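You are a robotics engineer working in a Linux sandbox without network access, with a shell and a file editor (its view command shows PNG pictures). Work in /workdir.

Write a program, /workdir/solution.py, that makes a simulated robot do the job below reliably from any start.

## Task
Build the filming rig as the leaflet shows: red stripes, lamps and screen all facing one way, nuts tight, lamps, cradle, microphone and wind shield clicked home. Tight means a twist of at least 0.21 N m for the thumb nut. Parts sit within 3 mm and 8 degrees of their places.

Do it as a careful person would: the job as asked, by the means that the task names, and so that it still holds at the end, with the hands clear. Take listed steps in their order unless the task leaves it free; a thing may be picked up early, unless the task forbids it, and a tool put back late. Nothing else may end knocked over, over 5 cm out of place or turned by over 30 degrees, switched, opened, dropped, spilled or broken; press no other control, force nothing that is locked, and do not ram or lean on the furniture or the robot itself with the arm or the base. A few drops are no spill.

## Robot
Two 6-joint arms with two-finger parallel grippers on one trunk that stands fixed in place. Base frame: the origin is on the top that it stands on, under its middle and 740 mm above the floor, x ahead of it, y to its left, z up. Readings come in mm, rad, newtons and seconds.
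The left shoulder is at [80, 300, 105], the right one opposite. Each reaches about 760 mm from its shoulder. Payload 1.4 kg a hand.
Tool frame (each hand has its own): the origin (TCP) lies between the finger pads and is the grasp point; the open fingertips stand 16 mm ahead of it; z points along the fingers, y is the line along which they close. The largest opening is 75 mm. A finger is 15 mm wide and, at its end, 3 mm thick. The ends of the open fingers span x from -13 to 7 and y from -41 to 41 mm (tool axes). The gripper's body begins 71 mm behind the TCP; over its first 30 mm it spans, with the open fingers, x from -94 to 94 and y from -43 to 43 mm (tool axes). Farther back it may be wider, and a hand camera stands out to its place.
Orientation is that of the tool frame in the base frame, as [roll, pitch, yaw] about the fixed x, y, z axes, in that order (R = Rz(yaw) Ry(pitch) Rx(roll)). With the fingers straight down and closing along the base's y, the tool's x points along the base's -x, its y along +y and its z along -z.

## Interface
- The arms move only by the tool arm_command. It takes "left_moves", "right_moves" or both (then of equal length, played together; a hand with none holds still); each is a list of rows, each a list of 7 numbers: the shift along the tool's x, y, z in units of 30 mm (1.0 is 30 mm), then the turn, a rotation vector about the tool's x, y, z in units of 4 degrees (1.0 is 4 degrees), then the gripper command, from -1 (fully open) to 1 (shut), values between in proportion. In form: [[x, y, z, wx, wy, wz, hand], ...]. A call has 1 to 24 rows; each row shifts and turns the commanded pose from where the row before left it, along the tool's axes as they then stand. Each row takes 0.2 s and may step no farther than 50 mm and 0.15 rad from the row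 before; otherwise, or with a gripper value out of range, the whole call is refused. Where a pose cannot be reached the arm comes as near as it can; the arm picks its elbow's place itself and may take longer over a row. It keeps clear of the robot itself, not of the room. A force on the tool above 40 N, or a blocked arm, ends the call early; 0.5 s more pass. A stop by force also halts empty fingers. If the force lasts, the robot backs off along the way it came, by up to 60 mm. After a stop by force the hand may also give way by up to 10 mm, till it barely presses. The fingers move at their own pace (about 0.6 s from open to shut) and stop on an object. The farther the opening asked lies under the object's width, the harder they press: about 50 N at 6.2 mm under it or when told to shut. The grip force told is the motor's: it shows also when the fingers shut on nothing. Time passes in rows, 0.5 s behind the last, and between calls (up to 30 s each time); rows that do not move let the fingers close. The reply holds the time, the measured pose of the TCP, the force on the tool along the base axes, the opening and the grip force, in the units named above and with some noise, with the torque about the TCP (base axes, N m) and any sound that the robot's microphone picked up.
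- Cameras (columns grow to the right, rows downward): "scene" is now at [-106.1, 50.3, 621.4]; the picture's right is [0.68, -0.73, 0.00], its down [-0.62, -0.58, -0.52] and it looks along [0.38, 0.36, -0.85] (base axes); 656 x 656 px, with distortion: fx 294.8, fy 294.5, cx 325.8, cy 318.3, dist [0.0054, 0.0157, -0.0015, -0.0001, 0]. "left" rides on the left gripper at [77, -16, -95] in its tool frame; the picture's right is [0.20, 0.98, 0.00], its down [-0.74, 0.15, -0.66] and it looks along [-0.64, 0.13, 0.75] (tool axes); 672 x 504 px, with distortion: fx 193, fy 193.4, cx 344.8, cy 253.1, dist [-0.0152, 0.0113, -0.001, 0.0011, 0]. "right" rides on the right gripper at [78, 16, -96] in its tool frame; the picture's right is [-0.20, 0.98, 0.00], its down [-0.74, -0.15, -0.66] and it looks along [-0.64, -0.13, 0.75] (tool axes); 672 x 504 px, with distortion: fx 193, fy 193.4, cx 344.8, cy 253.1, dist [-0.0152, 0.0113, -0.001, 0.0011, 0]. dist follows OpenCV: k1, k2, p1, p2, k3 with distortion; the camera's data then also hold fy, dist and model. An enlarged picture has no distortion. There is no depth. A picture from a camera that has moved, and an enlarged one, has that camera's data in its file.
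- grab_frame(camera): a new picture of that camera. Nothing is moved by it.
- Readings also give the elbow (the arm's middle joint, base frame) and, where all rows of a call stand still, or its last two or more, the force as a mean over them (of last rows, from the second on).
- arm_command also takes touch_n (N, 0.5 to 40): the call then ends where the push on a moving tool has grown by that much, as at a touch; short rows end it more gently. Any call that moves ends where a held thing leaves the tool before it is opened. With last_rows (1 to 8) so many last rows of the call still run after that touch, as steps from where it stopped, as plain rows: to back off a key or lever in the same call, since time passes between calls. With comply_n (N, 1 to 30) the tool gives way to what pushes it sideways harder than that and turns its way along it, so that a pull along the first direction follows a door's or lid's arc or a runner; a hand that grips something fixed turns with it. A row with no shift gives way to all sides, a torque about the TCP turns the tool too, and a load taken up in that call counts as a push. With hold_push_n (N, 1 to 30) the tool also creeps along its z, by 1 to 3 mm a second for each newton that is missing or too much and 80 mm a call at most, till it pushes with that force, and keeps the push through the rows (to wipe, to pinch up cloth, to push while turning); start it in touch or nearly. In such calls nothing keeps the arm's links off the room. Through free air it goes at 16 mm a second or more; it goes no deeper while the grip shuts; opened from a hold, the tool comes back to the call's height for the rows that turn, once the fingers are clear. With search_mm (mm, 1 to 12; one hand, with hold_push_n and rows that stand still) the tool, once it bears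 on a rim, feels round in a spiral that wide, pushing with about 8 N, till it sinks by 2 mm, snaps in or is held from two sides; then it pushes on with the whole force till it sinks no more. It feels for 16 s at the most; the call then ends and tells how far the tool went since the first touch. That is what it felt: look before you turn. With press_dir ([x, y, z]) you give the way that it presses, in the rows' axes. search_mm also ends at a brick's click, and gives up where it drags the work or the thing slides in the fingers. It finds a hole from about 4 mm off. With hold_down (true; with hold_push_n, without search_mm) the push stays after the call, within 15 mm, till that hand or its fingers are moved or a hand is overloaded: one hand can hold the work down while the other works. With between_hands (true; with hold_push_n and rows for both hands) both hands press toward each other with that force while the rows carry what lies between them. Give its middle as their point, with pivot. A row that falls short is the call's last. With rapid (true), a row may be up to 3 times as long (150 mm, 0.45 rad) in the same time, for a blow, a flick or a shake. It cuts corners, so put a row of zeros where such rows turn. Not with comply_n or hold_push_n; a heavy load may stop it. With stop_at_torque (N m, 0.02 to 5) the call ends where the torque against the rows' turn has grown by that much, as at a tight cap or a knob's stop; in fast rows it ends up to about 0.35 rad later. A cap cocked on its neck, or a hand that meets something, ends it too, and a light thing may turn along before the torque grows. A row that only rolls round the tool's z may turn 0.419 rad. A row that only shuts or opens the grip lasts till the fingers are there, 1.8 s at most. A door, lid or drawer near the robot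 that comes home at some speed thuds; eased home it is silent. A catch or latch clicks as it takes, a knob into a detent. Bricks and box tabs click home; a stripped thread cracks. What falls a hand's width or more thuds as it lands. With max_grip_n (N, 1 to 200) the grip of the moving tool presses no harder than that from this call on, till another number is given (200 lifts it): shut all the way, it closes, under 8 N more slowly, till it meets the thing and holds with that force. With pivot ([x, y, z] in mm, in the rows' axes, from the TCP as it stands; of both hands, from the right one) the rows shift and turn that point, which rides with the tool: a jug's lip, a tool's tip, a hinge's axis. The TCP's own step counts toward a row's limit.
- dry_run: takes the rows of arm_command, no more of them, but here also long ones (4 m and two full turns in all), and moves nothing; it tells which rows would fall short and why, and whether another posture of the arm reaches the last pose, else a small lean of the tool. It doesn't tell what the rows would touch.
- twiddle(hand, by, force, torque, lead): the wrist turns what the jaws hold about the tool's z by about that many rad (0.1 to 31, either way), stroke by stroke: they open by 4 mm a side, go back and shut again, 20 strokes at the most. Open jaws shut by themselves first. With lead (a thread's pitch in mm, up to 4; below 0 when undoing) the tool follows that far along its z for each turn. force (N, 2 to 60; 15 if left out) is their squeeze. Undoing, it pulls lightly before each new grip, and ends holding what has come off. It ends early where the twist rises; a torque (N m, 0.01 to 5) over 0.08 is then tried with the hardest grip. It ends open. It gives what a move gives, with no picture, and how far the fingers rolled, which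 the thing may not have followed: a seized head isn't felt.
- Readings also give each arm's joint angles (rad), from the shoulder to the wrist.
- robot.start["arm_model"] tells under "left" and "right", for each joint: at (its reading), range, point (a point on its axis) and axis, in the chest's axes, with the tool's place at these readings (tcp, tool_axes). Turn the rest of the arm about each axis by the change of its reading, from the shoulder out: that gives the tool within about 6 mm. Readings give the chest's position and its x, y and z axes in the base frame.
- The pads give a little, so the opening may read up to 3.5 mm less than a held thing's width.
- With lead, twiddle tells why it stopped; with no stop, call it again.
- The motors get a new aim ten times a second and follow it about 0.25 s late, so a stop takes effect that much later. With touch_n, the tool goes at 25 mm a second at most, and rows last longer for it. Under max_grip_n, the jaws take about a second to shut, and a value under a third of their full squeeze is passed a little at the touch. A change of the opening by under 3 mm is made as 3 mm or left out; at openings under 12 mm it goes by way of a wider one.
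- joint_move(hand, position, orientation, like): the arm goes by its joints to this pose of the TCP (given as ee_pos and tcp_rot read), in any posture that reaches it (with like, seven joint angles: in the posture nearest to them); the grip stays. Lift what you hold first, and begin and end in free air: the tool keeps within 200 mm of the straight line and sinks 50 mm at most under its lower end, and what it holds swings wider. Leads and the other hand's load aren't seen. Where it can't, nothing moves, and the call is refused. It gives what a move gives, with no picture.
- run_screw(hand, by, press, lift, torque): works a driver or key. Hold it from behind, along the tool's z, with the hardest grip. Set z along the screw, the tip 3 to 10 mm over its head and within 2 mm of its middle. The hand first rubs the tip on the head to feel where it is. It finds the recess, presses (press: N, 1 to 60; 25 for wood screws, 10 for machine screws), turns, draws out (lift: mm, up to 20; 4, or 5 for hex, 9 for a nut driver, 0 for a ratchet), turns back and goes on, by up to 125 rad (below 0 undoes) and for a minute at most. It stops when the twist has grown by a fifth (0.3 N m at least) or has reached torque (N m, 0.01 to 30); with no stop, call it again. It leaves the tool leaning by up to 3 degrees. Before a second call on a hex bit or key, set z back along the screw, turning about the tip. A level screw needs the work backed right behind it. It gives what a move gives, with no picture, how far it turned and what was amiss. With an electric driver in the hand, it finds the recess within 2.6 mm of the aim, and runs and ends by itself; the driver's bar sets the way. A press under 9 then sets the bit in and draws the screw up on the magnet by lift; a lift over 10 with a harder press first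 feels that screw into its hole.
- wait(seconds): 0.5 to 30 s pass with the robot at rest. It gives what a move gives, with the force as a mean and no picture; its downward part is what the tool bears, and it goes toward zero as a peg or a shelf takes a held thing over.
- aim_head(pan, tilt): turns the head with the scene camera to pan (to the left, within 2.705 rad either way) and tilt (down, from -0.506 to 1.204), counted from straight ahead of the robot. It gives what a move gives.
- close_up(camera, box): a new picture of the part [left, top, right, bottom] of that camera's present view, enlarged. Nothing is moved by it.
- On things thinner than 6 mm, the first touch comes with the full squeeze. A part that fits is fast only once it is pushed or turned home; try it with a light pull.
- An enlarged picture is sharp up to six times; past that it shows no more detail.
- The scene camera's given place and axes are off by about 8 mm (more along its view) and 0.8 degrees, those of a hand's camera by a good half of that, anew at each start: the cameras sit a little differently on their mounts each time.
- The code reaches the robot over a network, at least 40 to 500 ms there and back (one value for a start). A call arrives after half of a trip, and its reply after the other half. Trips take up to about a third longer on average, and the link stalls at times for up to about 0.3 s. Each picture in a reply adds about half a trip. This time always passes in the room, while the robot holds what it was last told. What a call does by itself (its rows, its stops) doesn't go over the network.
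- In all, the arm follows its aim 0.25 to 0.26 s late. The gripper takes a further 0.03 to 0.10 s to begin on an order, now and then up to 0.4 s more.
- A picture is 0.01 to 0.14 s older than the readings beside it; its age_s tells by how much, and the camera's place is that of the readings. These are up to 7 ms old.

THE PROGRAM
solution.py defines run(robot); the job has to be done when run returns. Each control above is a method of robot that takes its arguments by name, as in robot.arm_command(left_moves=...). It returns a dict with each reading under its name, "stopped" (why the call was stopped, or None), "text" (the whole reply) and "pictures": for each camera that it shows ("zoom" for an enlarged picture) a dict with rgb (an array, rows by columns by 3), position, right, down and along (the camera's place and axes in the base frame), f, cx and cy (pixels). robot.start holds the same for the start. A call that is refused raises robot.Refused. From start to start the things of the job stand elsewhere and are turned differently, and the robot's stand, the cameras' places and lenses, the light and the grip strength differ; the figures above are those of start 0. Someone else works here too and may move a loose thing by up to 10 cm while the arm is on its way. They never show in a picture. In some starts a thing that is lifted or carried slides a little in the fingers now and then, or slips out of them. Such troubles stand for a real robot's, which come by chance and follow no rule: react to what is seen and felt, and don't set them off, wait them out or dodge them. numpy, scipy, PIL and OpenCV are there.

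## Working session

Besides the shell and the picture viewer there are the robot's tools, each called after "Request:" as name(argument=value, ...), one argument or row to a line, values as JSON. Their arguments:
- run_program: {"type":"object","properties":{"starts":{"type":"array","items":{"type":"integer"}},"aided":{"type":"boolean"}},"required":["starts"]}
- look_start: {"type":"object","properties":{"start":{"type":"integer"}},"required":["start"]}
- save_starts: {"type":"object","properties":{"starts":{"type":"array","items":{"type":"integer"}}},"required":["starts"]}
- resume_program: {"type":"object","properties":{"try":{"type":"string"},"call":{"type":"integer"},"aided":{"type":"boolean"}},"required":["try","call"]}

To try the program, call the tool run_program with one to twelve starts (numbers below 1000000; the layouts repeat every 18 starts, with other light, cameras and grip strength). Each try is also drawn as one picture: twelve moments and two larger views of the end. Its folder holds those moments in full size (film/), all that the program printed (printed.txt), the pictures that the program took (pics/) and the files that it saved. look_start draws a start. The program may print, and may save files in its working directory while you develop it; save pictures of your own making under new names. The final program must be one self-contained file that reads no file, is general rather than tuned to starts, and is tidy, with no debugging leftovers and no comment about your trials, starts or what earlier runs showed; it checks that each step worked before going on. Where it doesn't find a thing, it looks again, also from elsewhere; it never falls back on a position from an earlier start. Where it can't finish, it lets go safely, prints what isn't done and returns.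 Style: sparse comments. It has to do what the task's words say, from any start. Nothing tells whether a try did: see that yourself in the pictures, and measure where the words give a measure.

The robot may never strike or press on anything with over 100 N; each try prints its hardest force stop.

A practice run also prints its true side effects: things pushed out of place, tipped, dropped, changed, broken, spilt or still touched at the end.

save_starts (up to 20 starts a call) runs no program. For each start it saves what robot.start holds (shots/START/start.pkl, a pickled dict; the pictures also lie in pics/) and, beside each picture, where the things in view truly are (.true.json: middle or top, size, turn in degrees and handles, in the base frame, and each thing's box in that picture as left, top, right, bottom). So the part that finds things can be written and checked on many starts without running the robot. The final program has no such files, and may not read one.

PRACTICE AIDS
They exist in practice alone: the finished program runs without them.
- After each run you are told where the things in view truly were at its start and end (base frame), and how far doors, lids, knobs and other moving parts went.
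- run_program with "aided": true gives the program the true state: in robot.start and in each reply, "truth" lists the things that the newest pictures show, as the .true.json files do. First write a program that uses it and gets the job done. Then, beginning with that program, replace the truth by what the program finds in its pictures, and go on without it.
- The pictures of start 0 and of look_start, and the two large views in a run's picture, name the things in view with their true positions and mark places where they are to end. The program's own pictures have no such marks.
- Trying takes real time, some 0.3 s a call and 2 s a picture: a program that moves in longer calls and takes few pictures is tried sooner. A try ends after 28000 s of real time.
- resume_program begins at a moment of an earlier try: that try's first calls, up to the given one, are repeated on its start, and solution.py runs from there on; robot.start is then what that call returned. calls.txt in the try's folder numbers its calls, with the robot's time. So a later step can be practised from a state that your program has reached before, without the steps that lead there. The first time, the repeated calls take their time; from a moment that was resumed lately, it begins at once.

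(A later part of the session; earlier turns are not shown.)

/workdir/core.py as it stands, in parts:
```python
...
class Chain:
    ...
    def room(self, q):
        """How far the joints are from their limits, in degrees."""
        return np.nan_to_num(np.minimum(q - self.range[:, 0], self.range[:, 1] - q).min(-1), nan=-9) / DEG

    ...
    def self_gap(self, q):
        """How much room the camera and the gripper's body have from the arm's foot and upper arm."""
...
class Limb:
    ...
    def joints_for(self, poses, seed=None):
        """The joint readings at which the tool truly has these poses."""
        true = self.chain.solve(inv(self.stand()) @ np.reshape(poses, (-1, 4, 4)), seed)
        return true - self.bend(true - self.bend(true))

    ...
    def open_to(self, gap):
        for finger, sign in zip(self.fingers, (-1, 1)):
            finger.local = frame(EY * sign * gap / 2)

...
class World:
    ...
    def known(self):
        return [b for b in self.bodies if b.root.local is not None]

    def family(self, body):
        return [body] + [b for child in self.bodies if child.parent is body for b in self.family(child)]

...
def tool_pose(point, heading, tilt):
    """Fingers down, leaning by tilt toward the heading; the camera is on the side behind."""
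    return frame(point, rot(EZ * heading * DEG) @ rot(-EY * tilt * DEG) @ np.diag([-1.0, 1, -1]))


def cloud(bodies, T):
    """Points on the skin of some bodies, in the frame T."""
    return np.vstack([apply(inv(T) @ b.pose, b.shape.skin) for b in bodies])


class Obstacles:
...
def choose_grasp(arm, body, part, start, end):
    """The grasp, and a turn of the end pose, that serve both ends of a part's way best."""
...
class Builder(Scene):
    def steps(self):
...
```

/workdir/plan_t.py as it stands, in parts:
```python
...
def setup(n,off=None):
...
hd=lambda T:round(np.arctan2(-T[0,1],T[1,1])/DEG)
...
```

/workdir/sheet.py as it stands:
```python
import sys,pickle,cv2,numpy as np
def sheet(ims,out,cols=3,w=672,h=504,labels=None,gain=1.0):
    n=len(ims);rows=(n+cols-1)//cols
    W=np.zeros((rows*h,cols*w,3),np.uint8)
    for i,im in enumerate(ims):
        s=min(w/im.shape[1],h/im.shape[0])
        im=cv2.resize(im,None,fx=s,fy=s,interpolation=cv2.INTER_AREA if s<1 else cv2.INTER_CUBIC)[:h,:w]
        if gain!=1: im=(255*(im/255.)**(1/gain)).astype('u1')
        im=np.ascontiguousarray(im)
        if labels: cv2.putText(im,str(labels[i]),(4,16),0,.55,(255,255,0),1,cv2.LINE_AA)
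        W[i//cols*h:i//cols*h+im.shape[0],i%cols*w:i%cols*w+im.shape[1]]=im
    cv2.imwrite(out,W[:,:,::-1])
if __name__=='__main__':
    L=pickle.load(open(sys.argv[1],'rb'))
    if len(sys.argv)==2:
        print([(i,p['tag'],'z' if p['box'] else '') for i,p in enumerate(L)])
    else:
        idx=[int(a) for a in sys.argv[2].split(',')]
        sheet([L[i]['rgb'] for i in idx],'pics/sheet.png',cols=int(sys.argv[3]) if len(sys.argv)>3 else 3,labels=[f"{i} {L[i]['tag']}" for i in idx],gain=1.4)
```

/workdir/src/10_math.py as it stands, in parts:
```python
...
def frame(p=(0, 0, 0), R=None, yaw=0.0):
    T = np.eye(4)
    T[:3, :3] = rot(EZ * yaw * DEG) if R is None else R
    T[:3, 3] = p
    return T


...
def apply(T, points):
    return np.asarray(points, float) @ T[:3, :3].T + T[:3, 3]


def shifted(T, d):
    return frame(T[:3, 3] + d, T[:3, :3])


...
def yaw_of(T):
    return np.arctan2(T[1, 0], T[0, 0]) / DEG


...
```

```bash
cd /workdir && cat src/70_task.py
```

```text
MEETING = frame((330, 0, 110), yaw=-45)     # where the phone changes hands
PITCH = 1.25


class Seat:
    """Where a part is to end, on the thing that takes it."""

    def __init__(self, body, parent, place):
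        self.body, self.parent, self.place, self.part = body, parent, place, PARTS[body.kind]
        self.turn, self.grasp, self.clicked = 0, None, False

    @property
    def local(self):
        return frame(self.place, yaw=self.turn)

    @property
    def pose(self):
        return self.parent.pose @ self.local

    def offset(self):
        """How far the part is off to the side where it enters, and how high it is."""
        T = inv(self.pose) @ self.body.pose
        return np.r_[apply(T, EZ * max(0, self.part.entry - T[2, 3]))[:2], T[2, 3]]

    def goal(self, arm, height, aside=(0, 0)):
        """The tool's pose that holds the part at a height over the seat."""
        pose = self.pose @ frame((*aside, height)) @ inv(self.body.local)
        mouth = apply(self.pose, (*aside, max(height, self.part.entry)))
        return arm.leaned(pose, mouth, self.pose[:3, 1] if self.body.kind in ("bar", "phone") else None)


class Builder(Scene):
    def steps(self):
        base, bar, pairs = self.base, self.bar, list(zip(self.lamps, self.batteries, self.filters))
        yield Seat(self.remote, base, (*BRACKET, 12))
        yield Seat(self.microphone, base, (*SOCKET, 14))
        yield Seat(self.shield, self.microphone, (0, 0, 57))
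        yield from (Seat(tube, base, (*post, 12)) for tube, post in zip(self.tubes, POSTS))
        yield Seat(bar, base, (-40, 0, 92))
        yield from (Seat(nut, base, (*post, 106)) for nut, post in zip(self.nuts, POSTS))
        yield Seat(self.cradle, bar, (0, 0, 2))
        yield from (Seat(lamp, bar, (0, y, 2)) for lamp, y in zip(self.lamps, (-135, 135)))
        yield from (Seat(battery, lamp, (-16.5, 0, 34)) for lamp, battery, _ in pairs)
        yield from (Seat(filter_, lamp, (12.4, 0, 26)) for lamp, _, filter_ in pairs)
        yield Seat(self.phone, self.cradle, (0, 0, 40))

    def install(self, seat):
        body = seat.body
        for tries_left in reversed(range(6)):
            try:
                if not self.holder(body) and body.parent is not seat.parent:
                    self.fetch(seat)
                if arm := self.holder(body):
                    self.set_in(arm, seat)
                return self.finish(seat)
            except Trouble as trouble:
                if not tries_left:
                    raise
                print(f"Trying the {body.kind} again: {trouble}")
                self.recover(seat)

    def recover(self, seat):
        for arm in self.eyes:
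            if seat.body.parent is arm.tool and arm.gap < 0.5 * seat.grasp.width:
                raise Trouble(f"the {seat.body.kind} has slipped out")
        if not self.holder(seat.body):
            self.left.grip(min(75, max(self.left.gap, seat.grasp.width) + 8) if seat.grasp else 75)
        self.back_off(self.holder(seat.body) or self.left, 40)

    def back_off(self, arm, rise):
        arm.trim = np.zeros(6)
        arm.move(arm.leaned(shifted(arm.pose, rise * EZ), arm.pose[:3, 3] + rise * EZ), step=6)

    # Picking up

    def fetch(self, seat):
        body, left = seat.body, self.left

        def plan():
            seat.turn = 0
            seat.grasp, seat.turn = choose_grasp(left, body, seat.part, body.pose, seat.pose)
            return seat.grasp

        self.locate(seat.parent.root)
        try:
            self.pick(left, body, plan)
        except OutOfReach:
            if body.kind == "phone":
                self.hand_over(seat)
            elif body.kind == "nut":
                self.bring_near(seat)
                self.pick(left, body, plan)
            else:
                raise

    def pick(self, arm, body, plan):
        """Looks from above the planned grasp, planning anew while the part is not where it was thought."""
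        for _ in range(5):
            self.locate(body.root)
            grasp, planned = plan(), body.pose
            clear = body.shape.corners[:, 2].max() - grasp.pose[2, 3] + 18
            arm.aim_fingers(grasp.width + 16)
            above = shifted(planned @ grasp.pose, (clear + 12) * EZ)
            arm.travel(arm.leaned(above, above[:3, 3]))
            self.look(arm)
            if not body.root.misses and norm(between(planned, body.pose)[:3]) < 12:
                above = shifted(body.pose @ grasp.pose, (clear + 3) * EZ)
                arm.move(arm.leaned(above, above[:3, 3]))
                arm.learn()
                self.close_look(arm, body)
                if not body.root.misses and norm(between(planned, body.pose)[3:]) < 8 * DEG:
                    break
        else:
            raise Trouble(f"the {body.kind} is not seen clearly")
        rise = 18 + (20 - body.pose[2, 3] if body.parent else 10)
        self.seize(arm, body, grasp, 4 * EZ)
        self.back_off(arm, rise)
        self.look(arm)

    def seize(self, arm, body, grasp, short):
        """Stops short of the grasp for a last look, and shuts the fingers on the part."""
        arm.move(shifted(body.pose @ grasp.pose, short))
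        arm.learn()
        self.close_look(arm, body)
        if not self.sees(arm, body):
            body.root.misses += body.parent is None
            raise Trouble(f"the {body.kind} is not between the fingers")
        arm.settle(body.pose @ grasp.pose, within=1, tries=2)
        arm.grip(grasp.width - 4.5 if PARTS[body.kind].soft else 0)
        if not -5 < arm.gap - grasp.width < 2 or arm.squeeze < 1.5:
            raise Trouble(f"the fingers missed the {body.kind}")
        self.take_hold(arm, body, grasp)

    def take_hold(self, arm, body, grasp):
        """The pads centre the part between them and set it square."""
        world = self.world
        world.attach(body, arm.tool)
        world.loosen(body, (0.3, 3, 0.3), (4, 0.7, 4), arm.pose)
        R = arm.pose[:3, :3]
        miss = between(body.pose @ grasp.pose, arm.pose)
        rows = world.relative(body, arm.tool, arm.pose[:3, 3])
        ways = np.array([np.r_[R[:, 1], 0, 0, 0], np.r_[0, 0, 0, R[:, 0]], np.r_[0, 0, 0, R[:, 2]]])
        world.measure(ways @ rows, ways @ miss, (0.2, 0.4 * DEG, 0.4 * DEG))

    def bring_near(self, seat):
        """Fetches a nut with a leaning hand and sets it down where the hand can stand upright."""
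        arm, body = self.left, seat.body
        spot = self.free_spot(arm, body)

        def plan():
            nonlocal spot
            seat.grasp, turn = choose_grasp(arm, body, FAR_NUT, body.pose, spot)
            spot = spot @ frame(yaw=turn)
            return seat.grasp

        self.pick(arm, body, plan)
        self.set_down(arm, body, spot)

    def set_down(self, arm, body, spot):
        goal = spot @ inv(body.local)
        arm.travel(shifted(goal, 25 * EZ))
        arm.move(shifted(goal, 6 * EZ))
        arm.learn()
        arm.move(shifted(goal, -EZ), step=3)
        self.world.put(body, None, frame(body.pose[:3, 3] * (1, 1, 0), yaw=yaw_of(body.pose)), (2, 2, 0), (0, 0, 2))
        arm.grip(arm.gap + 14)
        self.back_off(arm, 30)

    def hand_over(self, seat):
        """Passes the phone to the right hand, for a rig that stands too close to the left arm."""
        body, left, right = seat.body, self.left, self.right
        for thing in (self.trays[0], self.base):
            self.look_from_above(right, *thing.pose[:2, 3], right.bearing(thing.pose[:3, 3]))
        right.travel(right.home)
        taken = choose_grasp(right, body, PHONE_TAKEN, MEETING, seat.pose)[0]

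        def plan():
            right.tool.local = MEETING @ taken.pose
            try:
                seat.grasp = choose_grasp(left, body, PHONE_GIVEN, body.pose, MEETING)[0]
            finally:
                right.tool.local = right.tool_at(right.q)
            return seat.grasp

        self.pick(left, body, plan)
        left.travel(MEETING @ inv(body.local))
        self.look(left)
        right.aim_fingers(30)
        right.travel(body.pose @ shifted(taken.pose, -65 * EY))
        self.look(right)
        right.move(body.pose @ shifted(taken.pose, -42 * EY))
        right.learn()
        self.close_look(right, body)
        self.seize(right, body, taken, -4 * body.pose[:3, 1])
        seat.grasp = taken
        left.grip(30)
        left.move(shifted(left.pose, 50 * body.pose[:3, 1] + 10 * EZ))
        left.travel(tool_pose((300, 560, 170), 50, 20))
        self.look(right)

    # Setting in

    def set_in(self, arm, seat):
        arm.heard = ""
        self.enter(arm, seat)
        if seat.body.kind == "nut":
            return self.start_thread(arm, seat)
        arm.move(seat.goal(arm, seat.grasp.drop), step=4)
        for force in () if seat.grasp.drop else (12, 19, 25, 30, 34) if seat.part.clicks and not seat.part.soft else (4,):
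            arm.move(seat.goal(arm, max(0, seat.offset()[2] - 2)), push=force, at=seat.pose[:3, 3])
            if "snap" in arm.heard:
                break
        arm.move(seat.goal(arm, seat.offset()[2]))
        seat.clicked = "snap" in arm.heard
        self.world.put(seat.body, seat.parent, seat.local, (0.3, 0.3, 0.5), 0.7)
        arm.grip(seat.grasp.width + 10)
        self.back_off(arm, seat.body.shape.corners[:, 2].max() - seat.grasp.pose[2, 3] + 26 - seat.grasp.drop)
        self.look(arm)

    def enter(self, arm, seat):
        """Lines a held part up over its seat and lowers it till it has entered."""
        body, part = seat.body, seat.part
        top = part.entry + part.rim
        arm.travel(seat.goal(arm, top + 14))
        self.look(arm)
        for attempt in range(5):
            for height in (top + 7, top + 4):
                arm.move(seat.goal(arm, height))
                arm.learn()
                self.close_look(arm, body, height - part.entry + 5)
            for _ in range(4):
                arm.move(seat.goal(arm, top + 2))
                arm.learn()
                if norm(seat.offset()[:2]) < 0.7:
                    break
            depth = max(part.entry - 6, -2)
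            arm.move(seat.goal(arm, depth), step=2)
            if seat.offset()[2] > part.entry - 2.5:
                turn = np.arange(1, 25) * np.pi / 4 + attempt
                radius = np.r_[np.linspace(0.5, 2.5 + attempt / 2, 21), 2, 1, 0]
                arm.follow([seat.goal(arm, part.entry - 4, (r * np.cos(a), r * np.sin(a))) for r, a in zip(radius, turn)])
                arm.move(seat.goal(arm, depth), step=2)
            if seat.offset()[2] < part.entry - 2.5:
                return
        raise Trouble(f"the {body.kind} does not go in")

    def finish(self, seat):
        if seat.body.kind == "nut":
            self.screw_down(self.left, seat)
        elif seat.part.clicks and not seat.clicked:
            self.press_on(self.left, seat, (8, 13, 19, 25, 31))
            if not seat.clicked:
                raise Trouble(f"the {seat.body.kind} does not click home")

    def press_on(self, arm, seat, forces):
        """Presses on top of a part with the shut fingers, harder each time, till it clicks."""
        top = seat.body.shape.corners[:, 2].max()
        arm.grip(8)
        pose = seat.pose @ shifted(seat.grasp.pose, top * EZ - apply(seat.grasp.pose, 16 * EZ))
        arm.settle(shifted(pose, 10 * EZ), within=1.5)
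        arm.move(pose, step=3)
        arm.heard = ""
        for force in forces:
            arm.move(pose, push=force, at=apply(pose, 16 * EZ))
            if "snap" in arm.heard:
                seat.clicked = True
                break
        arm.move(shifted(pose, 15 * EZ))
        self.look(arm)

    # The nuts; headings count from the line between the arm's foot and the post

    def over_nut(self, arm, seat, heading, height):
        at = seat.pose[:3, 3] + (height + 19) * EZ
        return arm.leaned(tool_pose(at, arm.bearing(at) + heading, 0), at - 10 * EZ)

    def swing(self, arm, seat, heading, height, **options):
        """Turns the hand about the post, ending at a height of the nut over its seat."""
        now = arm.tool_at(arm.target)
        start = wrap(np.arctan2(-now[0, 1], now[1, 1]) / DEG - arm.bearing(seat.pose[:3, 3])), now[2, 3] - seat.pose[2, 3] - 19
        path = np.linspace(start, (heading, height), int(abs(heading - start[0]) / 7.5) + 2)[1:]
        arm.follow([self.over_nut(arm, seat, *step) for step in path], **options)

    def start_thread(self, arm, seat):
        arm.move(seat.goal(arm, 6), step=2)
        if seat.offset()[2] > 11.5:
            raise Trouble("the nut does not reach the thread")
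        self.swing(arm, seat, -70, 6)
        self.leave_nut(arm, seat)

    def leave_nut(self, arm, seat):
        nut = seat.body
        self.world.put(nut, seat.parent, frame(seat.place + seat.offset()[2] * EZ, yaw=yaw_of(inv(seat.parent.pose) @ nut.pose)),
                       (0.2, 0.2, 1), (0.3, 0.3, 8))
        arm.grip(42)

    def regrip(self, arm, seat, heading):
        """Turns the open hand back, sees how high the nut is, and grips it there."""
        self.swing(arm, seat, heading, seat.offset()[2])
        self.close_look(arm, seat.body, 8)
        height = np.clip(seat.offset()[2], 0, 9)
        if norm(between(arm.pose, self.over_nut(arm, seat, heading, height))[:3]) > 2.5:
            arm.move(self.over_nut(arm, seat, heading, height))
        arm.grip(0)
        if abs(arm.gap - 29) > 2:
            raise Trouble("the fingers missed the nut")
        self.world.attach(seat.body, arm.tool)
        return height

    def screw_down(self, arm, seat):
        """Turns a nut down its post, stroke by stroke, till it is tight."""
        arm.trim = np.zeros(6)
        for _ in range(30):
            height = self.regrip(arm, seat, 75)
            try:
                self.swing(arm, seat, -75, height - PITCH * 150 / 360, stop_at_torque=0.3)
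                resists = arm.twist(-EZ, seat.pose[:3, 3]) > 0.4
            except Trouble:
                resists = True
            self.leave_nut(arm, seat)
            if resists and self.tighten(arm, seat):
                self.back_off(arm, 35)
                return
        raise Trouble("the nut does not come tight")

    def tighten(self, arm, seat):
        """Turns on in small steps till the twist is ample, or stays high while the pads slip."""
        height, twists = self.regrip(arm, seat, 45), []
        for heading in range(40, -45, -5):
            self.swing(arm, seat, heading, height)
            twists.append(arm.twist(-EZ, seat.pose[:3, 3]))
            if tight := twists[-1] > 0.7 or sum(twist > 0.47 for twist in twists) > 4:
                break
        arm.move(arm.pose)
        self.leave_nut(arm, seat)
        if tight and height > 2.5:
            raise Trouble("the nut jams above the bar")
        return tight

    def park(self):
        for arm in (self.right, self.left):
            if norm(between(arm.pose, arm.home)[:3]) > 40:
                arm.travel(arm.home)


def run(robot):
    builder = Builder(robot)
    to_do = list(builder.steps())
    try:
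        builder.survey()
        while to_do:
            builder.install(to_do[0])
            to_do.pop(0)
    except Trouble as trouble:
        print(f"Stopped: {trouble}. Not in place: {', '.join(seat.body.kind for seat in to_do)}.")
    builder.park()
```

```bash
cd /workdir && cat dev.py plan_t.py ov.py
```

```text
"""Dev harness: logs replies, draws fits, compares with truth."""
import sys,os,pickle,time,traceback
sys.path.insert(0,'/workdir')
import core
from core import *
np.set_printoptions(precision=2,suppress=True,linewidth=190)
class Proxy:
    def __init__(s,robot): s._r=robot; s.start=robot.start; s.Refused=robot.Refused; s.n=0; s.log=[]; s.truth={}; s.npic=0; s.times={}; s.note(robot.start)
    def note(s,r):
        if r.get('truth'): s.last_truth=r['truth']
    def __getattr__(s,k):
        if k.startswith('_'): raise AttributeError(k)
        f=getattr(s._r,k)
        def call(**kw):
            s.n+=1; t=time.time(); r=f(**kw); s.note(r); s.times[k]=s.times.get(k,np.zeros(2))+(1,time.time()-t)
            if r.get('pictures'): s.npic+=1
            s.log.append((k,kw,r))
            if r.get('stopped') : print(f'   [{s.n}] STOP',r['stopped'])
            for key in r:
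                if 'sound' in key or 'heard' in key: print(f'   [{s.n}] SOUND',key,r[key])
            return r
        return call
class Replay:
    class Refused(Exception): pass
    def __init__(s,path): s.start,s.rec=pickle.load(open(path,'rb')); s.i=0
    def __getattr__(s,k):
        if k.startswith('_'): raise AttributeError(k)
        def call(**kw):
            if s.i>=len(s.rec): raise SystemExit('end of log')
            kk,_,r=s.rec[s.i]; s.i+=1
            if kk!=k: raise SystemExit(f'diverged at {s.i}: {k} vs {kk}')
            return r
        return call
def overlay(world,view,bodies,s=1):
    im=(255*np.clip(view.rgb*0.8,0,1)**(1/1.4)).astype('u1')
    if s!=1: im=cv2.resize(im,None,fx=s,fy=s,interpolation=cv2.INTER_CUBIC)
    bl=[b for b in world.known() if b is not view.camera]
    if bodies:
        e=Edges(view,bodies,bl,most=4000)
        if len(e.uv):
            e.measure(np.full(len(e.uv),4.)); ag=e.match(np.zeros(len(e.uv)),np.maximum(1.0,0.4*view.f[0]/e.depth))[1]
            for (u,v),a in zip((e.uv+.5)*s-.5,ag):
                cv2.circle(im,(int(u*16),int(v*16)),11,(0,255,0) if a>.3 else (255,0,255),-1,cv2.LINE_AA,4)
    return im
STATE={'view':None,'R':None,'world':None,'out':'.','verbose':True}
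def flush():
    v=STATE['view']
    if v is not None:
        w=STATE['world']
        im=overlay(w,v,[b for b in w.known() if b.kind not in('camera','tool')])
        cv2.imwrite(f"{STATE['out']}/ov{v.n:04d}.jpg",im[:,:,::-1],[1,90]); STATE['view']=None
def hook(R):
    STATE['R']=R
    if getattr(core,'_hooked',0): return
    core._hooked=1
    pic=Eye.picture
    def picture(s,*a,**k):
        flush(); v=pic(s,*a,**k); v.n=STATE['R'].n; STATE['view']=v; STATE['world']=s.world; return v
    Eye.picture=picture
    take=Arm.take
    def take2(s,r): flush(); take(s,r)
    Arm.take=take2
    play=Arm.play
    def play2(s,*a,**k):
        try: play(s,*a,**k)
        finally:
            seat=STATE.get('seat'); who='/'.join(f.name for f in traceback.extract_stack()[-4:-1])
            held=seat is not None and seat.body.parent is s.tool and norm(seat.offset())<130
            print(f'  [{STATE["R"].n}] t{s.reply["time_s"]:.0f} {who} at',s.pose[:3,3].round(),'F',np.round(s.reply[s.side+'_force']),'gap',s.gap,s.squeeze,*(('OFF',seat.offset().round(1),(between(seat.pose,seat.body.pose)[3:]/DEG).round(1)) if held else ()),*extra(s.reply))
    Arm.play=play2
    fit=Eye.fit
    def fit2(s,view,bodies,*a,**k):
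        b=bodies[0]; rel=inv(view.pose)@b.pose; t=time.time(); r=fit(s,view,bodies,*a,**k)
        d=between(b.pose,view.pose@rel)
        seat=STATE.get('seat')
        if r==r and (STATE['verbose']>1 or r<.45 or seat is not None and b in (seat.body.root,seat.body,seat.parent.root)): print(f'   [{getattr(view,"n",0)}] fit {b.kind}+{len(bodies)-1} {r:.2f} moved {-d[:3].round(1)} {norm(d[3:])/DEG:.1f}deg {time.time()-t:.1f}s')
        return r
    Eye.fit=fit2
    agreement=Eye.agreement
    def agreement2(s,view,body):
        r=agreement(s,view,body); print(f'   [{getattr(view,"n",0)}] agreement {body.kind} {r:.2f}'); return r
    Eye.agreement=agreement2
    twist=Arm.twist
    def twist2(s,*a):
        r=twist(s,*a); print(f'      twist {r:.2f} torque',s.reply[s.side+'_torque']); return r
    Arm.twist=twist2
    find=Eye.find
    def find2(s,view,body,*a,**k):
        t=time.time(); r=find(s,view,body,*a,**k)
        if r or STATE['verbose']>1: print(f'   [{getattr(view,"n",0)}] find {body.kind} {r}',body.pose[:3,3].round() if r else '',round(yaw_of(body.pose)) if r else '',f'{time.time()-t:.1f}s')
        return r
    Eye.find=find2
def save(R,name='log.pkl'):
    flush(); pickle.dump((R.start,R.log),open(name,'wb'))
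def report(B):
    for l in B.world.limbs: print('errors',l.errors[0]/DEG,l.errors[1]/DEG,l.errors[3]*[1,1,1,57,57,57],l.camera.local[:3,3])
    T=inv(B.base.pose) if B.base.local is not None else np.eye(4)
    for b in B.standing(): print('  ',b.kind,None if b.local is None else ((T@b.pose)[:3,3].round(1),float(round(yaw_of(T@b.pose),1))))
def quiet():
    STATE['stdout']=sys.stdout; sys.stdout=open('dev.txt','w',buffering=1)
def loud(*a):
    print(*a)
    if STATE.get('stdout') is not None: print(*a,file=STATE['stdout'])
class Pk(pickle.Pickler):
    def persistent_id(s,o):
        if isinstance(o,Proxy): return 'robot'
        if isinstance(o,Shape):
            for k,v in SHAPES.items():
                if v is o: return k
def checkpoint(B,tag):
    flush(); R=STATE['R']
    with open(f'ck{R.n:04d}.pkl','wb') as f: Pk(f).dump(B)
    print(f'== [{R.n}] t={max(a.reply["time_s"] for a in B.world.limbs):.0f} {tag}')
def restore(R,run,n):
    import glob
    u=pickle.Unpickler(open(glob.glob(f'/workdir/runs/{run}*')[0]+f'/ck{n:04d}.pkl','rb')) if False else None
    class U(pickle.Unpickler):
        def persistent_load(s,k): return R if k=='robot' else SHAPES[k]
    R.n=n
    return U(open(glob.glob(f'/workdir/runs/{run}*')[0]+f'/ck{n:04d}.pkl','rb')).load()
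def extra(r): return [l for l in r['text'].split('\n') if l and not l.startswith(('left_','right_','chest','head','time','left joints','right joints','truth'))]
def st(a,tag=''):
    print(f'  [{STATE["R"].n}] t{a.reply["time_s"]:.0f} {tag} read',a.read[:3,3].round(1),'lead',between(a.read,a.aim)[:3].round(1),'F',a.reply[a.side+'_force'],'gap',a.gap,*extra(a.reply))
def rel(body,seat):
    d=between(seat,body.pose); return d[:3].round(2),(d[3:]/DEG).round(1)
def offline(run,n):
    """Builder from checkpoint n with a replay of the later calls."""
    import glob
    d=glob.glob(f'/workdir/runs/{run}*')[0]; rp=Replay(d+'/log.pkl'); R=Proxy(rp)
    first=int(open(d+'/first.txt').read()) if os.path.exists(d+'/first.txt') else 0
    os.makedirs('/tmp/ov',exist_ok=True); STATE['out']='/tmp/ov'; hook(R)
    B=restore(R,run,n); rp.i=n-first
    return B,R
def feed(B,R,upto,look=None):
    """Feeds logged replies to the world without planning; look(view) is called for each picture."""
    rp=R._r
    while R.n<upto and rp.i<len(rp.rec):
        k,kw,r=rp.rec[rp.i]; a=B.right if ('right_moves' in kw or kw.get('camera')=='right' or kw.get('hand')=='right') else B.left
        if k in('grab_frame','close_up'):
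            (look or B.look)(a,None if k=='grab_frame' else np.zeros((1,3)))
        else: a.take(getattr(R,k)(**kw))
import sys;sys.path.insert(0,'/workdir')
from dev import *
import json
def setup(n,off=None):
    d=pickle.load(open(f'/workdir/shots/{n}/start.pkl','rb'))
    class F:
        start=d
    B=Builder(F);T={}
    for t in json.load(open(f'/workdir/shots/{n}/pics/000_scene.true.json'))['things']: T.setdefault(t['name'],[]).append(frame([*t['centre'][:2],0],yaw=t['yaw']-90))
    B.base.local=T['rig base'][0];B.bar.local=T['cross bar'][0];B.remote.local=T['shutter remote'][0]
    for b,t in zip(B.nuts,T['thumb nut']*2): b.local=t
    B.trays[1].local=T['phone cradle'][0]@frame([5,0,0]);a,b=T['battery pack'];B.trays[0].local=frame((a[:3,3]+b[:3,3])/2,a[:3,:3])@frame([-10,0,0])
    B.shield.local=frame((B.remote.local[:3,3]+B.base.local[:3,3]+[80,-130,0])/2)
    if off is not None: B.left.errors[0]=np.array(off)*DEG
    return B
hd=lambda T:round(np.arctan2(-T[0,1],T[1,1])/DEG)
def show(w,b,P,start,end):
    t=time.time(); g,turn=choose_grasp(w,b,P,start,end);G=g.pose
    Tp=end@frame(yaw=turn)@G;q=w.joints_for([start@G,Tp,shifted(Tp,EZ*(P.entry+3))])
    if VERB or w.chain.room(q).min()<1: print(f'  {b.kind:10s}',G[:3,3].round(),'drop',g.drop,'head',hd(start@G),hd(Tp),'tilt',round(np.arcsin(-G[2,0])/DEG),'room',w.chain.room(q).round(),'self',w.chain.self_gap(q).round(),'roll',(q[:2,5]/DEG).round(),f'{time.time()-t:.1f}s')
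    return g
VERB='-v' in sys.argv
if __name__=='__main__':
  for a in [x for x in sys.argv[1:] if ':' in x]:
    n,off=map(int,a.split(':'));B=setup(n,(0,0,0,off,0,0));w=B.left;print('start',a,B.base.local[:3,3])
    for s in B.steps():
        b=s.body
        try:
            try: show(w,b,s.part,b.pose,s.pose)
            except OutOfReach:
                if b.kind=='nut':
                    spot=B.free_spot(w,b); show(w,b,FAR_NUT,b.pose,spot); b.local=spot; show(w,b,s.part,b.pose,s.pose)
                elif b.kind=='phone':
                    g=show(B.right,b,PHONE_TAKEN,MEETING,s.pose); B.right.tool.local=MEETING@g.pose; show(w,b,PHONE_GIVEN,b.pose,MEETING)
                else: raise
        except Trouble as e: print('  FAIL',e)
        b.parent,b.local=s.parent,s.local
import sys,glob,cv2
from sheet import sheet
d=sys.argv[1] if sys.argv[1].startswith('/') else glob.glob(f'runs/{sys.argv[1]}*')[0]
fs=sorted(glob.glob(d+'/ov*.jpg'))
if len(sys.argv)<3: print([int(f[-8:-4]) for f in fs]); sys.exit()
sel=[]
for a in sys.argv[2].split(','):
    lo,hi=(a.split('-')*2)[:2]; sel+=[f for f in fs if int(lo)<=int(f[-8:-4])<=int(hi)]
sel=sel[:12];c=int(sys.argv[3]) if len(sys.argv)>3 else min(3,len(sel))
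sheet([cv2.imread(f)[:,:,::-1] for f in sel],'pics/sheet.png',cols=c,labels=[f[-8:-4] for f in sel])
```

```bash
cd /workdir && cat > t14.py <<'EOF'
from plan_t import *
def diag(arm,body,part,start,end):
    world,chain=arm.world,arm.chain
    hand=world.family(arm.tool)
    obs=[b for b in world.known() if b not in hand and b is not body]
    for g in part.grasps:
        out=[]
        for pose,spare,rises in ((start,16,(0,20,45)),(end,8,(g.drop,part.entry+3))):
            goals=[shifted(pose@g.pose,r*EZ) for r in rises]
            q=arm.joints_for(goals)
            arm.open_to(min(75,g.width+spare)); pts=cloud(hand,arm.pose); arm.open_to(arm.gap)
            gaps={}
            for b in obs:
                v=min(Obstacles([b]).gap(apply(T,pts),8,table=False) for T in goals)
                if v<3: gaps[b.kind]=round(float(v),1)
            out+=[chain.room(q).round(),np.nan_to_num(chain.self_gap(q)).round(),gaps]
        print(g.pose[:3,3],hd(g.pose),round(np.arcsin(-g.pose[2,0])/DEG),*out)
B=setup(2)
for s in B.steps():
    b=s.body
    if b.kind=='phone':
        print(b.pose[:3,3],yaw_of(b.pose))
        g=choose_grasp(B.right,b,PHONE_TAKEN,MEETING,s.pose)[0]; B.right.tool.local=MEETING@g.pose
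        diag(B.left,b,PHONE_GIVEN,b.pose,MEETING)
    b.parent,b.local=s.parent,s.local
B=setup(8)
for s in B.steps():
    b=s.body
    if b.kind=='cradle':
        print(b.pose[:3,3],yaw_of(b.pose))
        diag(B.left,b,s.part,b.pose,s.pose)
    b.parent,b.local=s.parent,s.local
EOF
python3 t14.py
```

```text
[149.54 585.35   4.  ] 8.0
[ 0. 45. 54.] 90 -10 [10.  6.  0.] [131. 122. 109.] {} [-8. -9.] [132. 129.] {}
[ 0. 45. 54.] 90 -5 [16. 12.  6.] [143. 135. 124.] {} [-8. -9.] [135. 132.] {'tool': -2.0}
[ 0. 45. 54.] 90 0 [22. 18. 12.] [152. 145. 136.] {} [-7. -8.] [137. 135.] {'tool': -3.6}
[ 0. 45. 54.] 90 5 [28. 24. 18.] [159. 153. 146.] {} [-7. -8.] [139. 137.] {'tool': -4.1, 'right finger -1': 2.6}
[ 0. 45. 54.] 90 10 [34. 29. 24.] [163. 159. 154.] {} [-7. -8.] [141. 139.] {'tool': -4.1, 'right finger -1': 2.6}
[ 0. 52. 54.] 90 -10 [ 9.  5. -1.] [130. 121. 107.] {} [ -9. -10.] [130. 127.] {}
[ 0. 52. 54.] 90 -5 [15. 11.  5.] [143. 135. 123.] {} [-8. -9.] [133. 130.] {}
[ 0. 52. 54.] 90 0 [21. 17. 12.] [153. 146. 136.] {} [-8. -8.] [136. 133.] {'tool': 1.7}
[ 0. 52. 54.] 90 5 [27. 23. 18.] [161. 155. 147.] {} [-7. -8.] [138. 136.] {'tool': 1.3, 'right finger -1': 2.6}
[ 0. 52. 54.] 90 10 [33. 29. 23.] [167. 162. 156.] {} [-7. -8.] [141. 138.] {'tool': 1.2, 'right finger -1': 2.6}
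[ 0. 59. 54.] 90 -10 [ 8.  4. -2.] [129. 119. 103.] {} [-10. -11.] [127. 125.] {}
[ 0. 59. 54.] 90 -5 [14. 10.  4.] [143. 134. 121.] {} [ -9. -10.] [131. 128.] {}
[ 0. 59. 54.] 90 0 [21. 16. 11.] [154. 147. 136.] {} [-8. -9.] [134. 131.] {}
[ 0. 59. 54.] 90 5 [27. 23. 17.] [163. 157. 148.] {} [-7. -8.] [137. 135.] {}
[ 0. 59. 54.] 90 10 [33. 29. 23.] [169. 165. 158.] {} [-7. -8.] [140. 137.] {'right finger -1': 2.6}
[212. 720.   8.] -12.999999999999998
[-7.  0. 69.] 0 -10 [ 5. -1. -9.] [165. 151. 129.] {} [-3. -6.] [48. 49.] {}
[-7.  0. 69.] 0 -5 [ 6.  1. -7.] [170. 156. 135.] {} [-0. -4.] [51. 52.] {}
[-7.  0. 69.] 0 0 [ 7.  2. -6.] [175. 161. 139.] {} [ 2. -1.] [53. 55.] {}
[-7.  0. 69.] 0 5 [ 8.  3. -5.] [179. 165. 144.] {} [4. 1.] [55. 57.] {}
[-7.  0. 69.] 0 10 [ 9.  4. -4.] [183. 169. 148.] {} [7. 4.] [55. 59.] {}
[-7.  0. 69.] 0 15 [ 9.  4. -3.] [184. 171. 151.] {} [9. 6.] [56. 60.] {}
[-7.  0. 69.] 0 20 [10.  4. -3.] [184. 171. 152.] {} [11.  8.] [55. 60.] {}
[-7.  0. 69.] 0 25 [10.  5. -3.] [184. 171. 153.] {} [13. 10.] [53. 59.] {}
[-7.  0. 69.] 0 30 [ 9.  4. -3.] [180. 170. 152.] {} [15. 12.] [50. 57.] {}
[-7.  0. 69.] 0 35 [ 9.  4. -3.] [176. 166. 152.] {} [16. 13.] [42. 54.] {}
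[-7.  0. 69.] 0 40 [ 8.  3. -4.] [171. 162. 149.] {} [16. 13.] [35. 46.] {}
[-7.  0. 69.] 180 -10 [11.  6. -1.] [187. 175. 157.] {} [-4. -4.] [41. 48.] {}
[-7.  0. 69.] 180 -5 [10.  5. -2.] [186. 173. 155.] {} [-9. -9.] [44. 51.] {}
[-7.  0. 69.] 180 0 [ 9.  4. -3.] [184. 171. 152.] {} [-14. -14.] [47. 52.] {}
[-7.  0. 69.] 180 5 [ 8.  3. -4.] [182. 168. 149.] {} [-18. -18.] [49. 53.] {}
[-7.  0. 69.] 180 10 [ 7.  2. -6.] [177. 164. 144.] {} [-22. -22.] [49. 53.] {}
[-7.  0. 69.] 180 15 [ 5. -0. -8.] [171. 158. 138.] {} [-26. -26.] [49. 52.] {}
[-7.  0. 69.] 180 20 [  3.  -2. -10.] [164. 151. 131.] {} [-30. -30.] [49. 51.] {}
[-7.  0. 69.] 180 25 [  1.  -4. -13.] [156. 144. 124.] {} [-33. -33.] [48. 49.] {}
[-7.  0. 69.] 180 30 [ -2.  -7. -16.] [148. 136. 115.] {} [-36. -36.] [46. 46.] {}
[-7.  0. 69.] 180 35 [ -5. -10. -21.] [140. 127. 105.] {} [-39. -39.] [44. 44.] {}
[-7.  0. 69.] 180 40 [  -8.  -14. -516.] [130. 118.   0.] {} [-42. -42.] [41. 41.] {}
[-8.  0. 72.] 0 -10 [  4.  -1. -10.] [163. 149. 127.] {} [-4. -7.] [48. 49.] {}
[-8.  0. 72.] 0 -5 [ 5. -0. -8.] [168. 154. 132.] {} [-1. -5.] [51. 52.] {}
[-8.  0. 72.] 0 0 [ 6.  1. -7.] [173. 159. 137.] {} [ 1. -2.] [53. 55.] {}
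[-8.  0. 72.] 0 5 [ 7.  2. -6.] [177. 163. 141.] {} [4. 1.] [55. 58.] {}
[-8.  0. 72.] 0 10 [ 8.  3. -5.] [181. 167. 145.] {} [6. 3.] [56. 59.] {}
[-8.  0. 72.] 0 15 [ 8.  3. -4.] [182. 168. 148.] {} [8. 5.] [56. 61.] {}
[-8.  0. 72.] 0 20 [ 9.  4. -4.] [182. 169. 149.] {} [10.  7.] [56. 61.] {}
[-8.  0. 72.] 0 25 [ 9.  4. -4.] [182. 169. 150.] {} [12.  9.] [54. 60.] {}
[-8.  0. 72.] 0 30 [ 9.  3. -4.] [179. 168. 150.] {} [14. 11.] [52. 58.] {}
[-8.  0. 72.] 0 35 [ 8.  3. -4.] [174. 164. 149.] {} [15. 12.] [45. 55.] {}
[-8.  0. 72.] 0 40 [ 7.  2. -5.] [170. 160. 147.] {} [15. 13.] [37. 48.] {}
[-8.  0. 72.] 180 -10 [10.  5. -2.] [185. 173. 155.] {} [-3. -3.] [42. 49.] {}
[-8.  0. 72.] 180 -5 [ 9.  4. -3.] [184. 171. 153.] {} [-8. -8.] [45. 51.] {}
[-8.  0. 72.] 180 0 [ 8.  3. -4.] [182. 169. 150.] {} [-13. -13.] [48. 53.] {}
[-8.  0. 72.] 180 5 [ 7.  2. -5.] [180. 166. 146.] {} [-18. -18.] [49. 54.] {}
[-8.  0. 72.] 180 10 [ 6.  1. -7.] [175. 162. 142.] {} [-22. -22.] [50. 53.] {}
[-8.  0. 72.] 180 15 [ 4. -1. -9.] [169. 156. 136.] {} [-26. -26.] [50. 52.] {}
[-8.  0. 72.] 180 20 [  3.  -3. -11.] [162. 149. 129.] {} [-29. -29.] [49. 51.] {}
[-8.  0. 72.] 180 25 [  0.  -5. -14.] [155. 142. 121.] {} [-33. -33.] [48. 49.] {}
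[-8.  0. 72.] 180 30 [ -2.  -8. -18.] [147. 134. 113.] {} [-36. -36.] [46. 46.] {}
[-8.  0. 72.] 180 35 [ -5. -11. -23.] [138. 125. 102.] {} [-39. -39.] [44. 43.] {}
[-8.  0. 72.] 180 40 [  -9.  -15. -516.] [129. 116.   0.] {} [-41. -41.] [41. 40.] {}
```

```bash
cd /workdir && cat > t15.py <<'EOF'
from plan_t import *
B=setup(2)
L,Rr=B.left,B.right
res=[]
gl=tool_pose((0,59,54),90,0); gr=tool_pose((0,-52,56),90,50)
for x in (270,300,330,360):
  for y in (-30,0,30,60):
    for z in (45,60,80):
      for yaw in (-60,-45,-30,-15,0):
        M=frame((x,y,z),yaw=yaw)
        ql=L.joints_for([M@gl,M@shifted(gl,(0,50,10))]); qr=Rr.joints_for([M@gr,M@shifted(gr,-65*EY),M@shifted(gr,30*EZ)])
        res.append((min(L.chain.room(ql).min(),Rr.chain.room(qr).min()),x,y,z,yaw,L.chain.room(ql).round(),Rr.chain.room(qr).round(),np.nan_to_num(Rr.chain.self_gap(qr)).round(),(ql[0]/DEG).round(),(qr[0]/DEG).round()))
res.sort(key=lambda r:-r[0])
for r in res[:14]: print(*r)
print([r for r in res if r[1:5]==(330,0,45,-45)])
print(L.chain.range/DEG)
EOF
python3 t15.py
```

```text
15.746280566608817 270 60 45 -30 [18. 16.] [43. 32. 48.] [159.  94. 161.] [ 30.   7. 103.  70.  90.  90.] [ 60. -11. 132.   9.  90.  -0.]
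15.336992580800965 270 30 45 -30 [18. 15.] [38. 29. 44.] [132.  67. 134.] [35. 10. 99. 70. 90. 95.] [ 56. -17. 137.  11.  87.  -3.]
15.243635730759806 300 60 45 -15 [15. 16.] [49. 40. 55.] [181. 126. 183.] [ 28.   7. 103.  70.  90. 103.] [ 47.  -4. 126.  12.  69. -19.]
15.114210223329549 330 60 45 -15 [17. 15.] [54. 45. 60.] [202. 150. 204.] [ 25.  13.  97.  71.  90. 100.] [ 43.   0. 121.  14.  66. -22.]
14.687779175244694 270 0 45 -30 [17. 15.] [34. 27. 41.] [107.  42. 109.] [39. 14. 95. 71. 90. 99.] [ 52. -24. 141.  13.  84.  -5.]
14.55894339145924 300 60 45 -30 [17. 15.] [46. 35. 51.] [174. 109. 175.] [27. 13. 97. 71. 90. 87.] [ 54.  -7. 129.   8.  86.  -4.]
13.957650020544492 270 60 45 -45 [17. 14.] [45. 35. 51.] [176. 121. 177.] [31. 13. 97. 71. 90. 76.] [ 68.  -9. 130.  11. 107.  15.]
13.914055535164497 300 30 45 -30 [16. 14.] [41. 31. 47.] [149.  84. 151.] [32. 16. 93. 72. 90. 92.] [ 50. -13. 134.  10.  83.  -6.]
13.723636796296569 270 -30 45 -30 [15. 14.] [31. 25. 38.] [83. 20. 86.] [ 43.  19.  89.  73.  90. 103.] [ 46. -30. 144.  17.  79.  -9.]
13.448452775944062 360 60 45 -15 [15. 13.] [60. 50. 61.] [225. 175. 223.] [23. 19. 89. 73. 90. 98.] [ 39.   5. 115.  15.  63. -25.]
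13.138644929955822 330 30 45 -15 [13. 15.] [51. 42. 56.] [183. 134. 184.] [ 30.  16.  93.  72.  90. 105.] [ 39.  -4. 124.  15.  63. -25.]
13.076331705418857 270 30 45 -45 [16. 13.] [40. 31. 46.] [147.  91. 149.] [35. 16. 92. 72. 90. 80.] [ 65. -16. 135.  12. 105.  13.]
12.989342300828921 300 0 45 -30 [15. 13.] [38. 29. 44.] [126.  62. 127.] [36. 19. 88. 73. 90. 96.] [ 46. -18. 137.  12.  79.  -9.]
12.763606221909098 360 30 45 -15 [14. 13.] [56. 48. 59.] [207. 161. 208.] [ 28.  21.  85.  74.  90. 103.] [ 35.   2. 119.  17.  61. -28.]
[(np.float64(5.0528431385557875), 330, 0, 45, -45, array([10.,  5.]), array([40., 31., 46.]), array([148.,  84., 150.]), array([34., 32., 70., 78., 90., 79.]), array([ 50., -14., 135.,  10.,  94.,   3.]))]
[[-148.  173.]
 [ -88.  118.]
 [   2.  175.]
 [ -88.   88.]
 [   2.  178.]
 [-118.  118.]]
```

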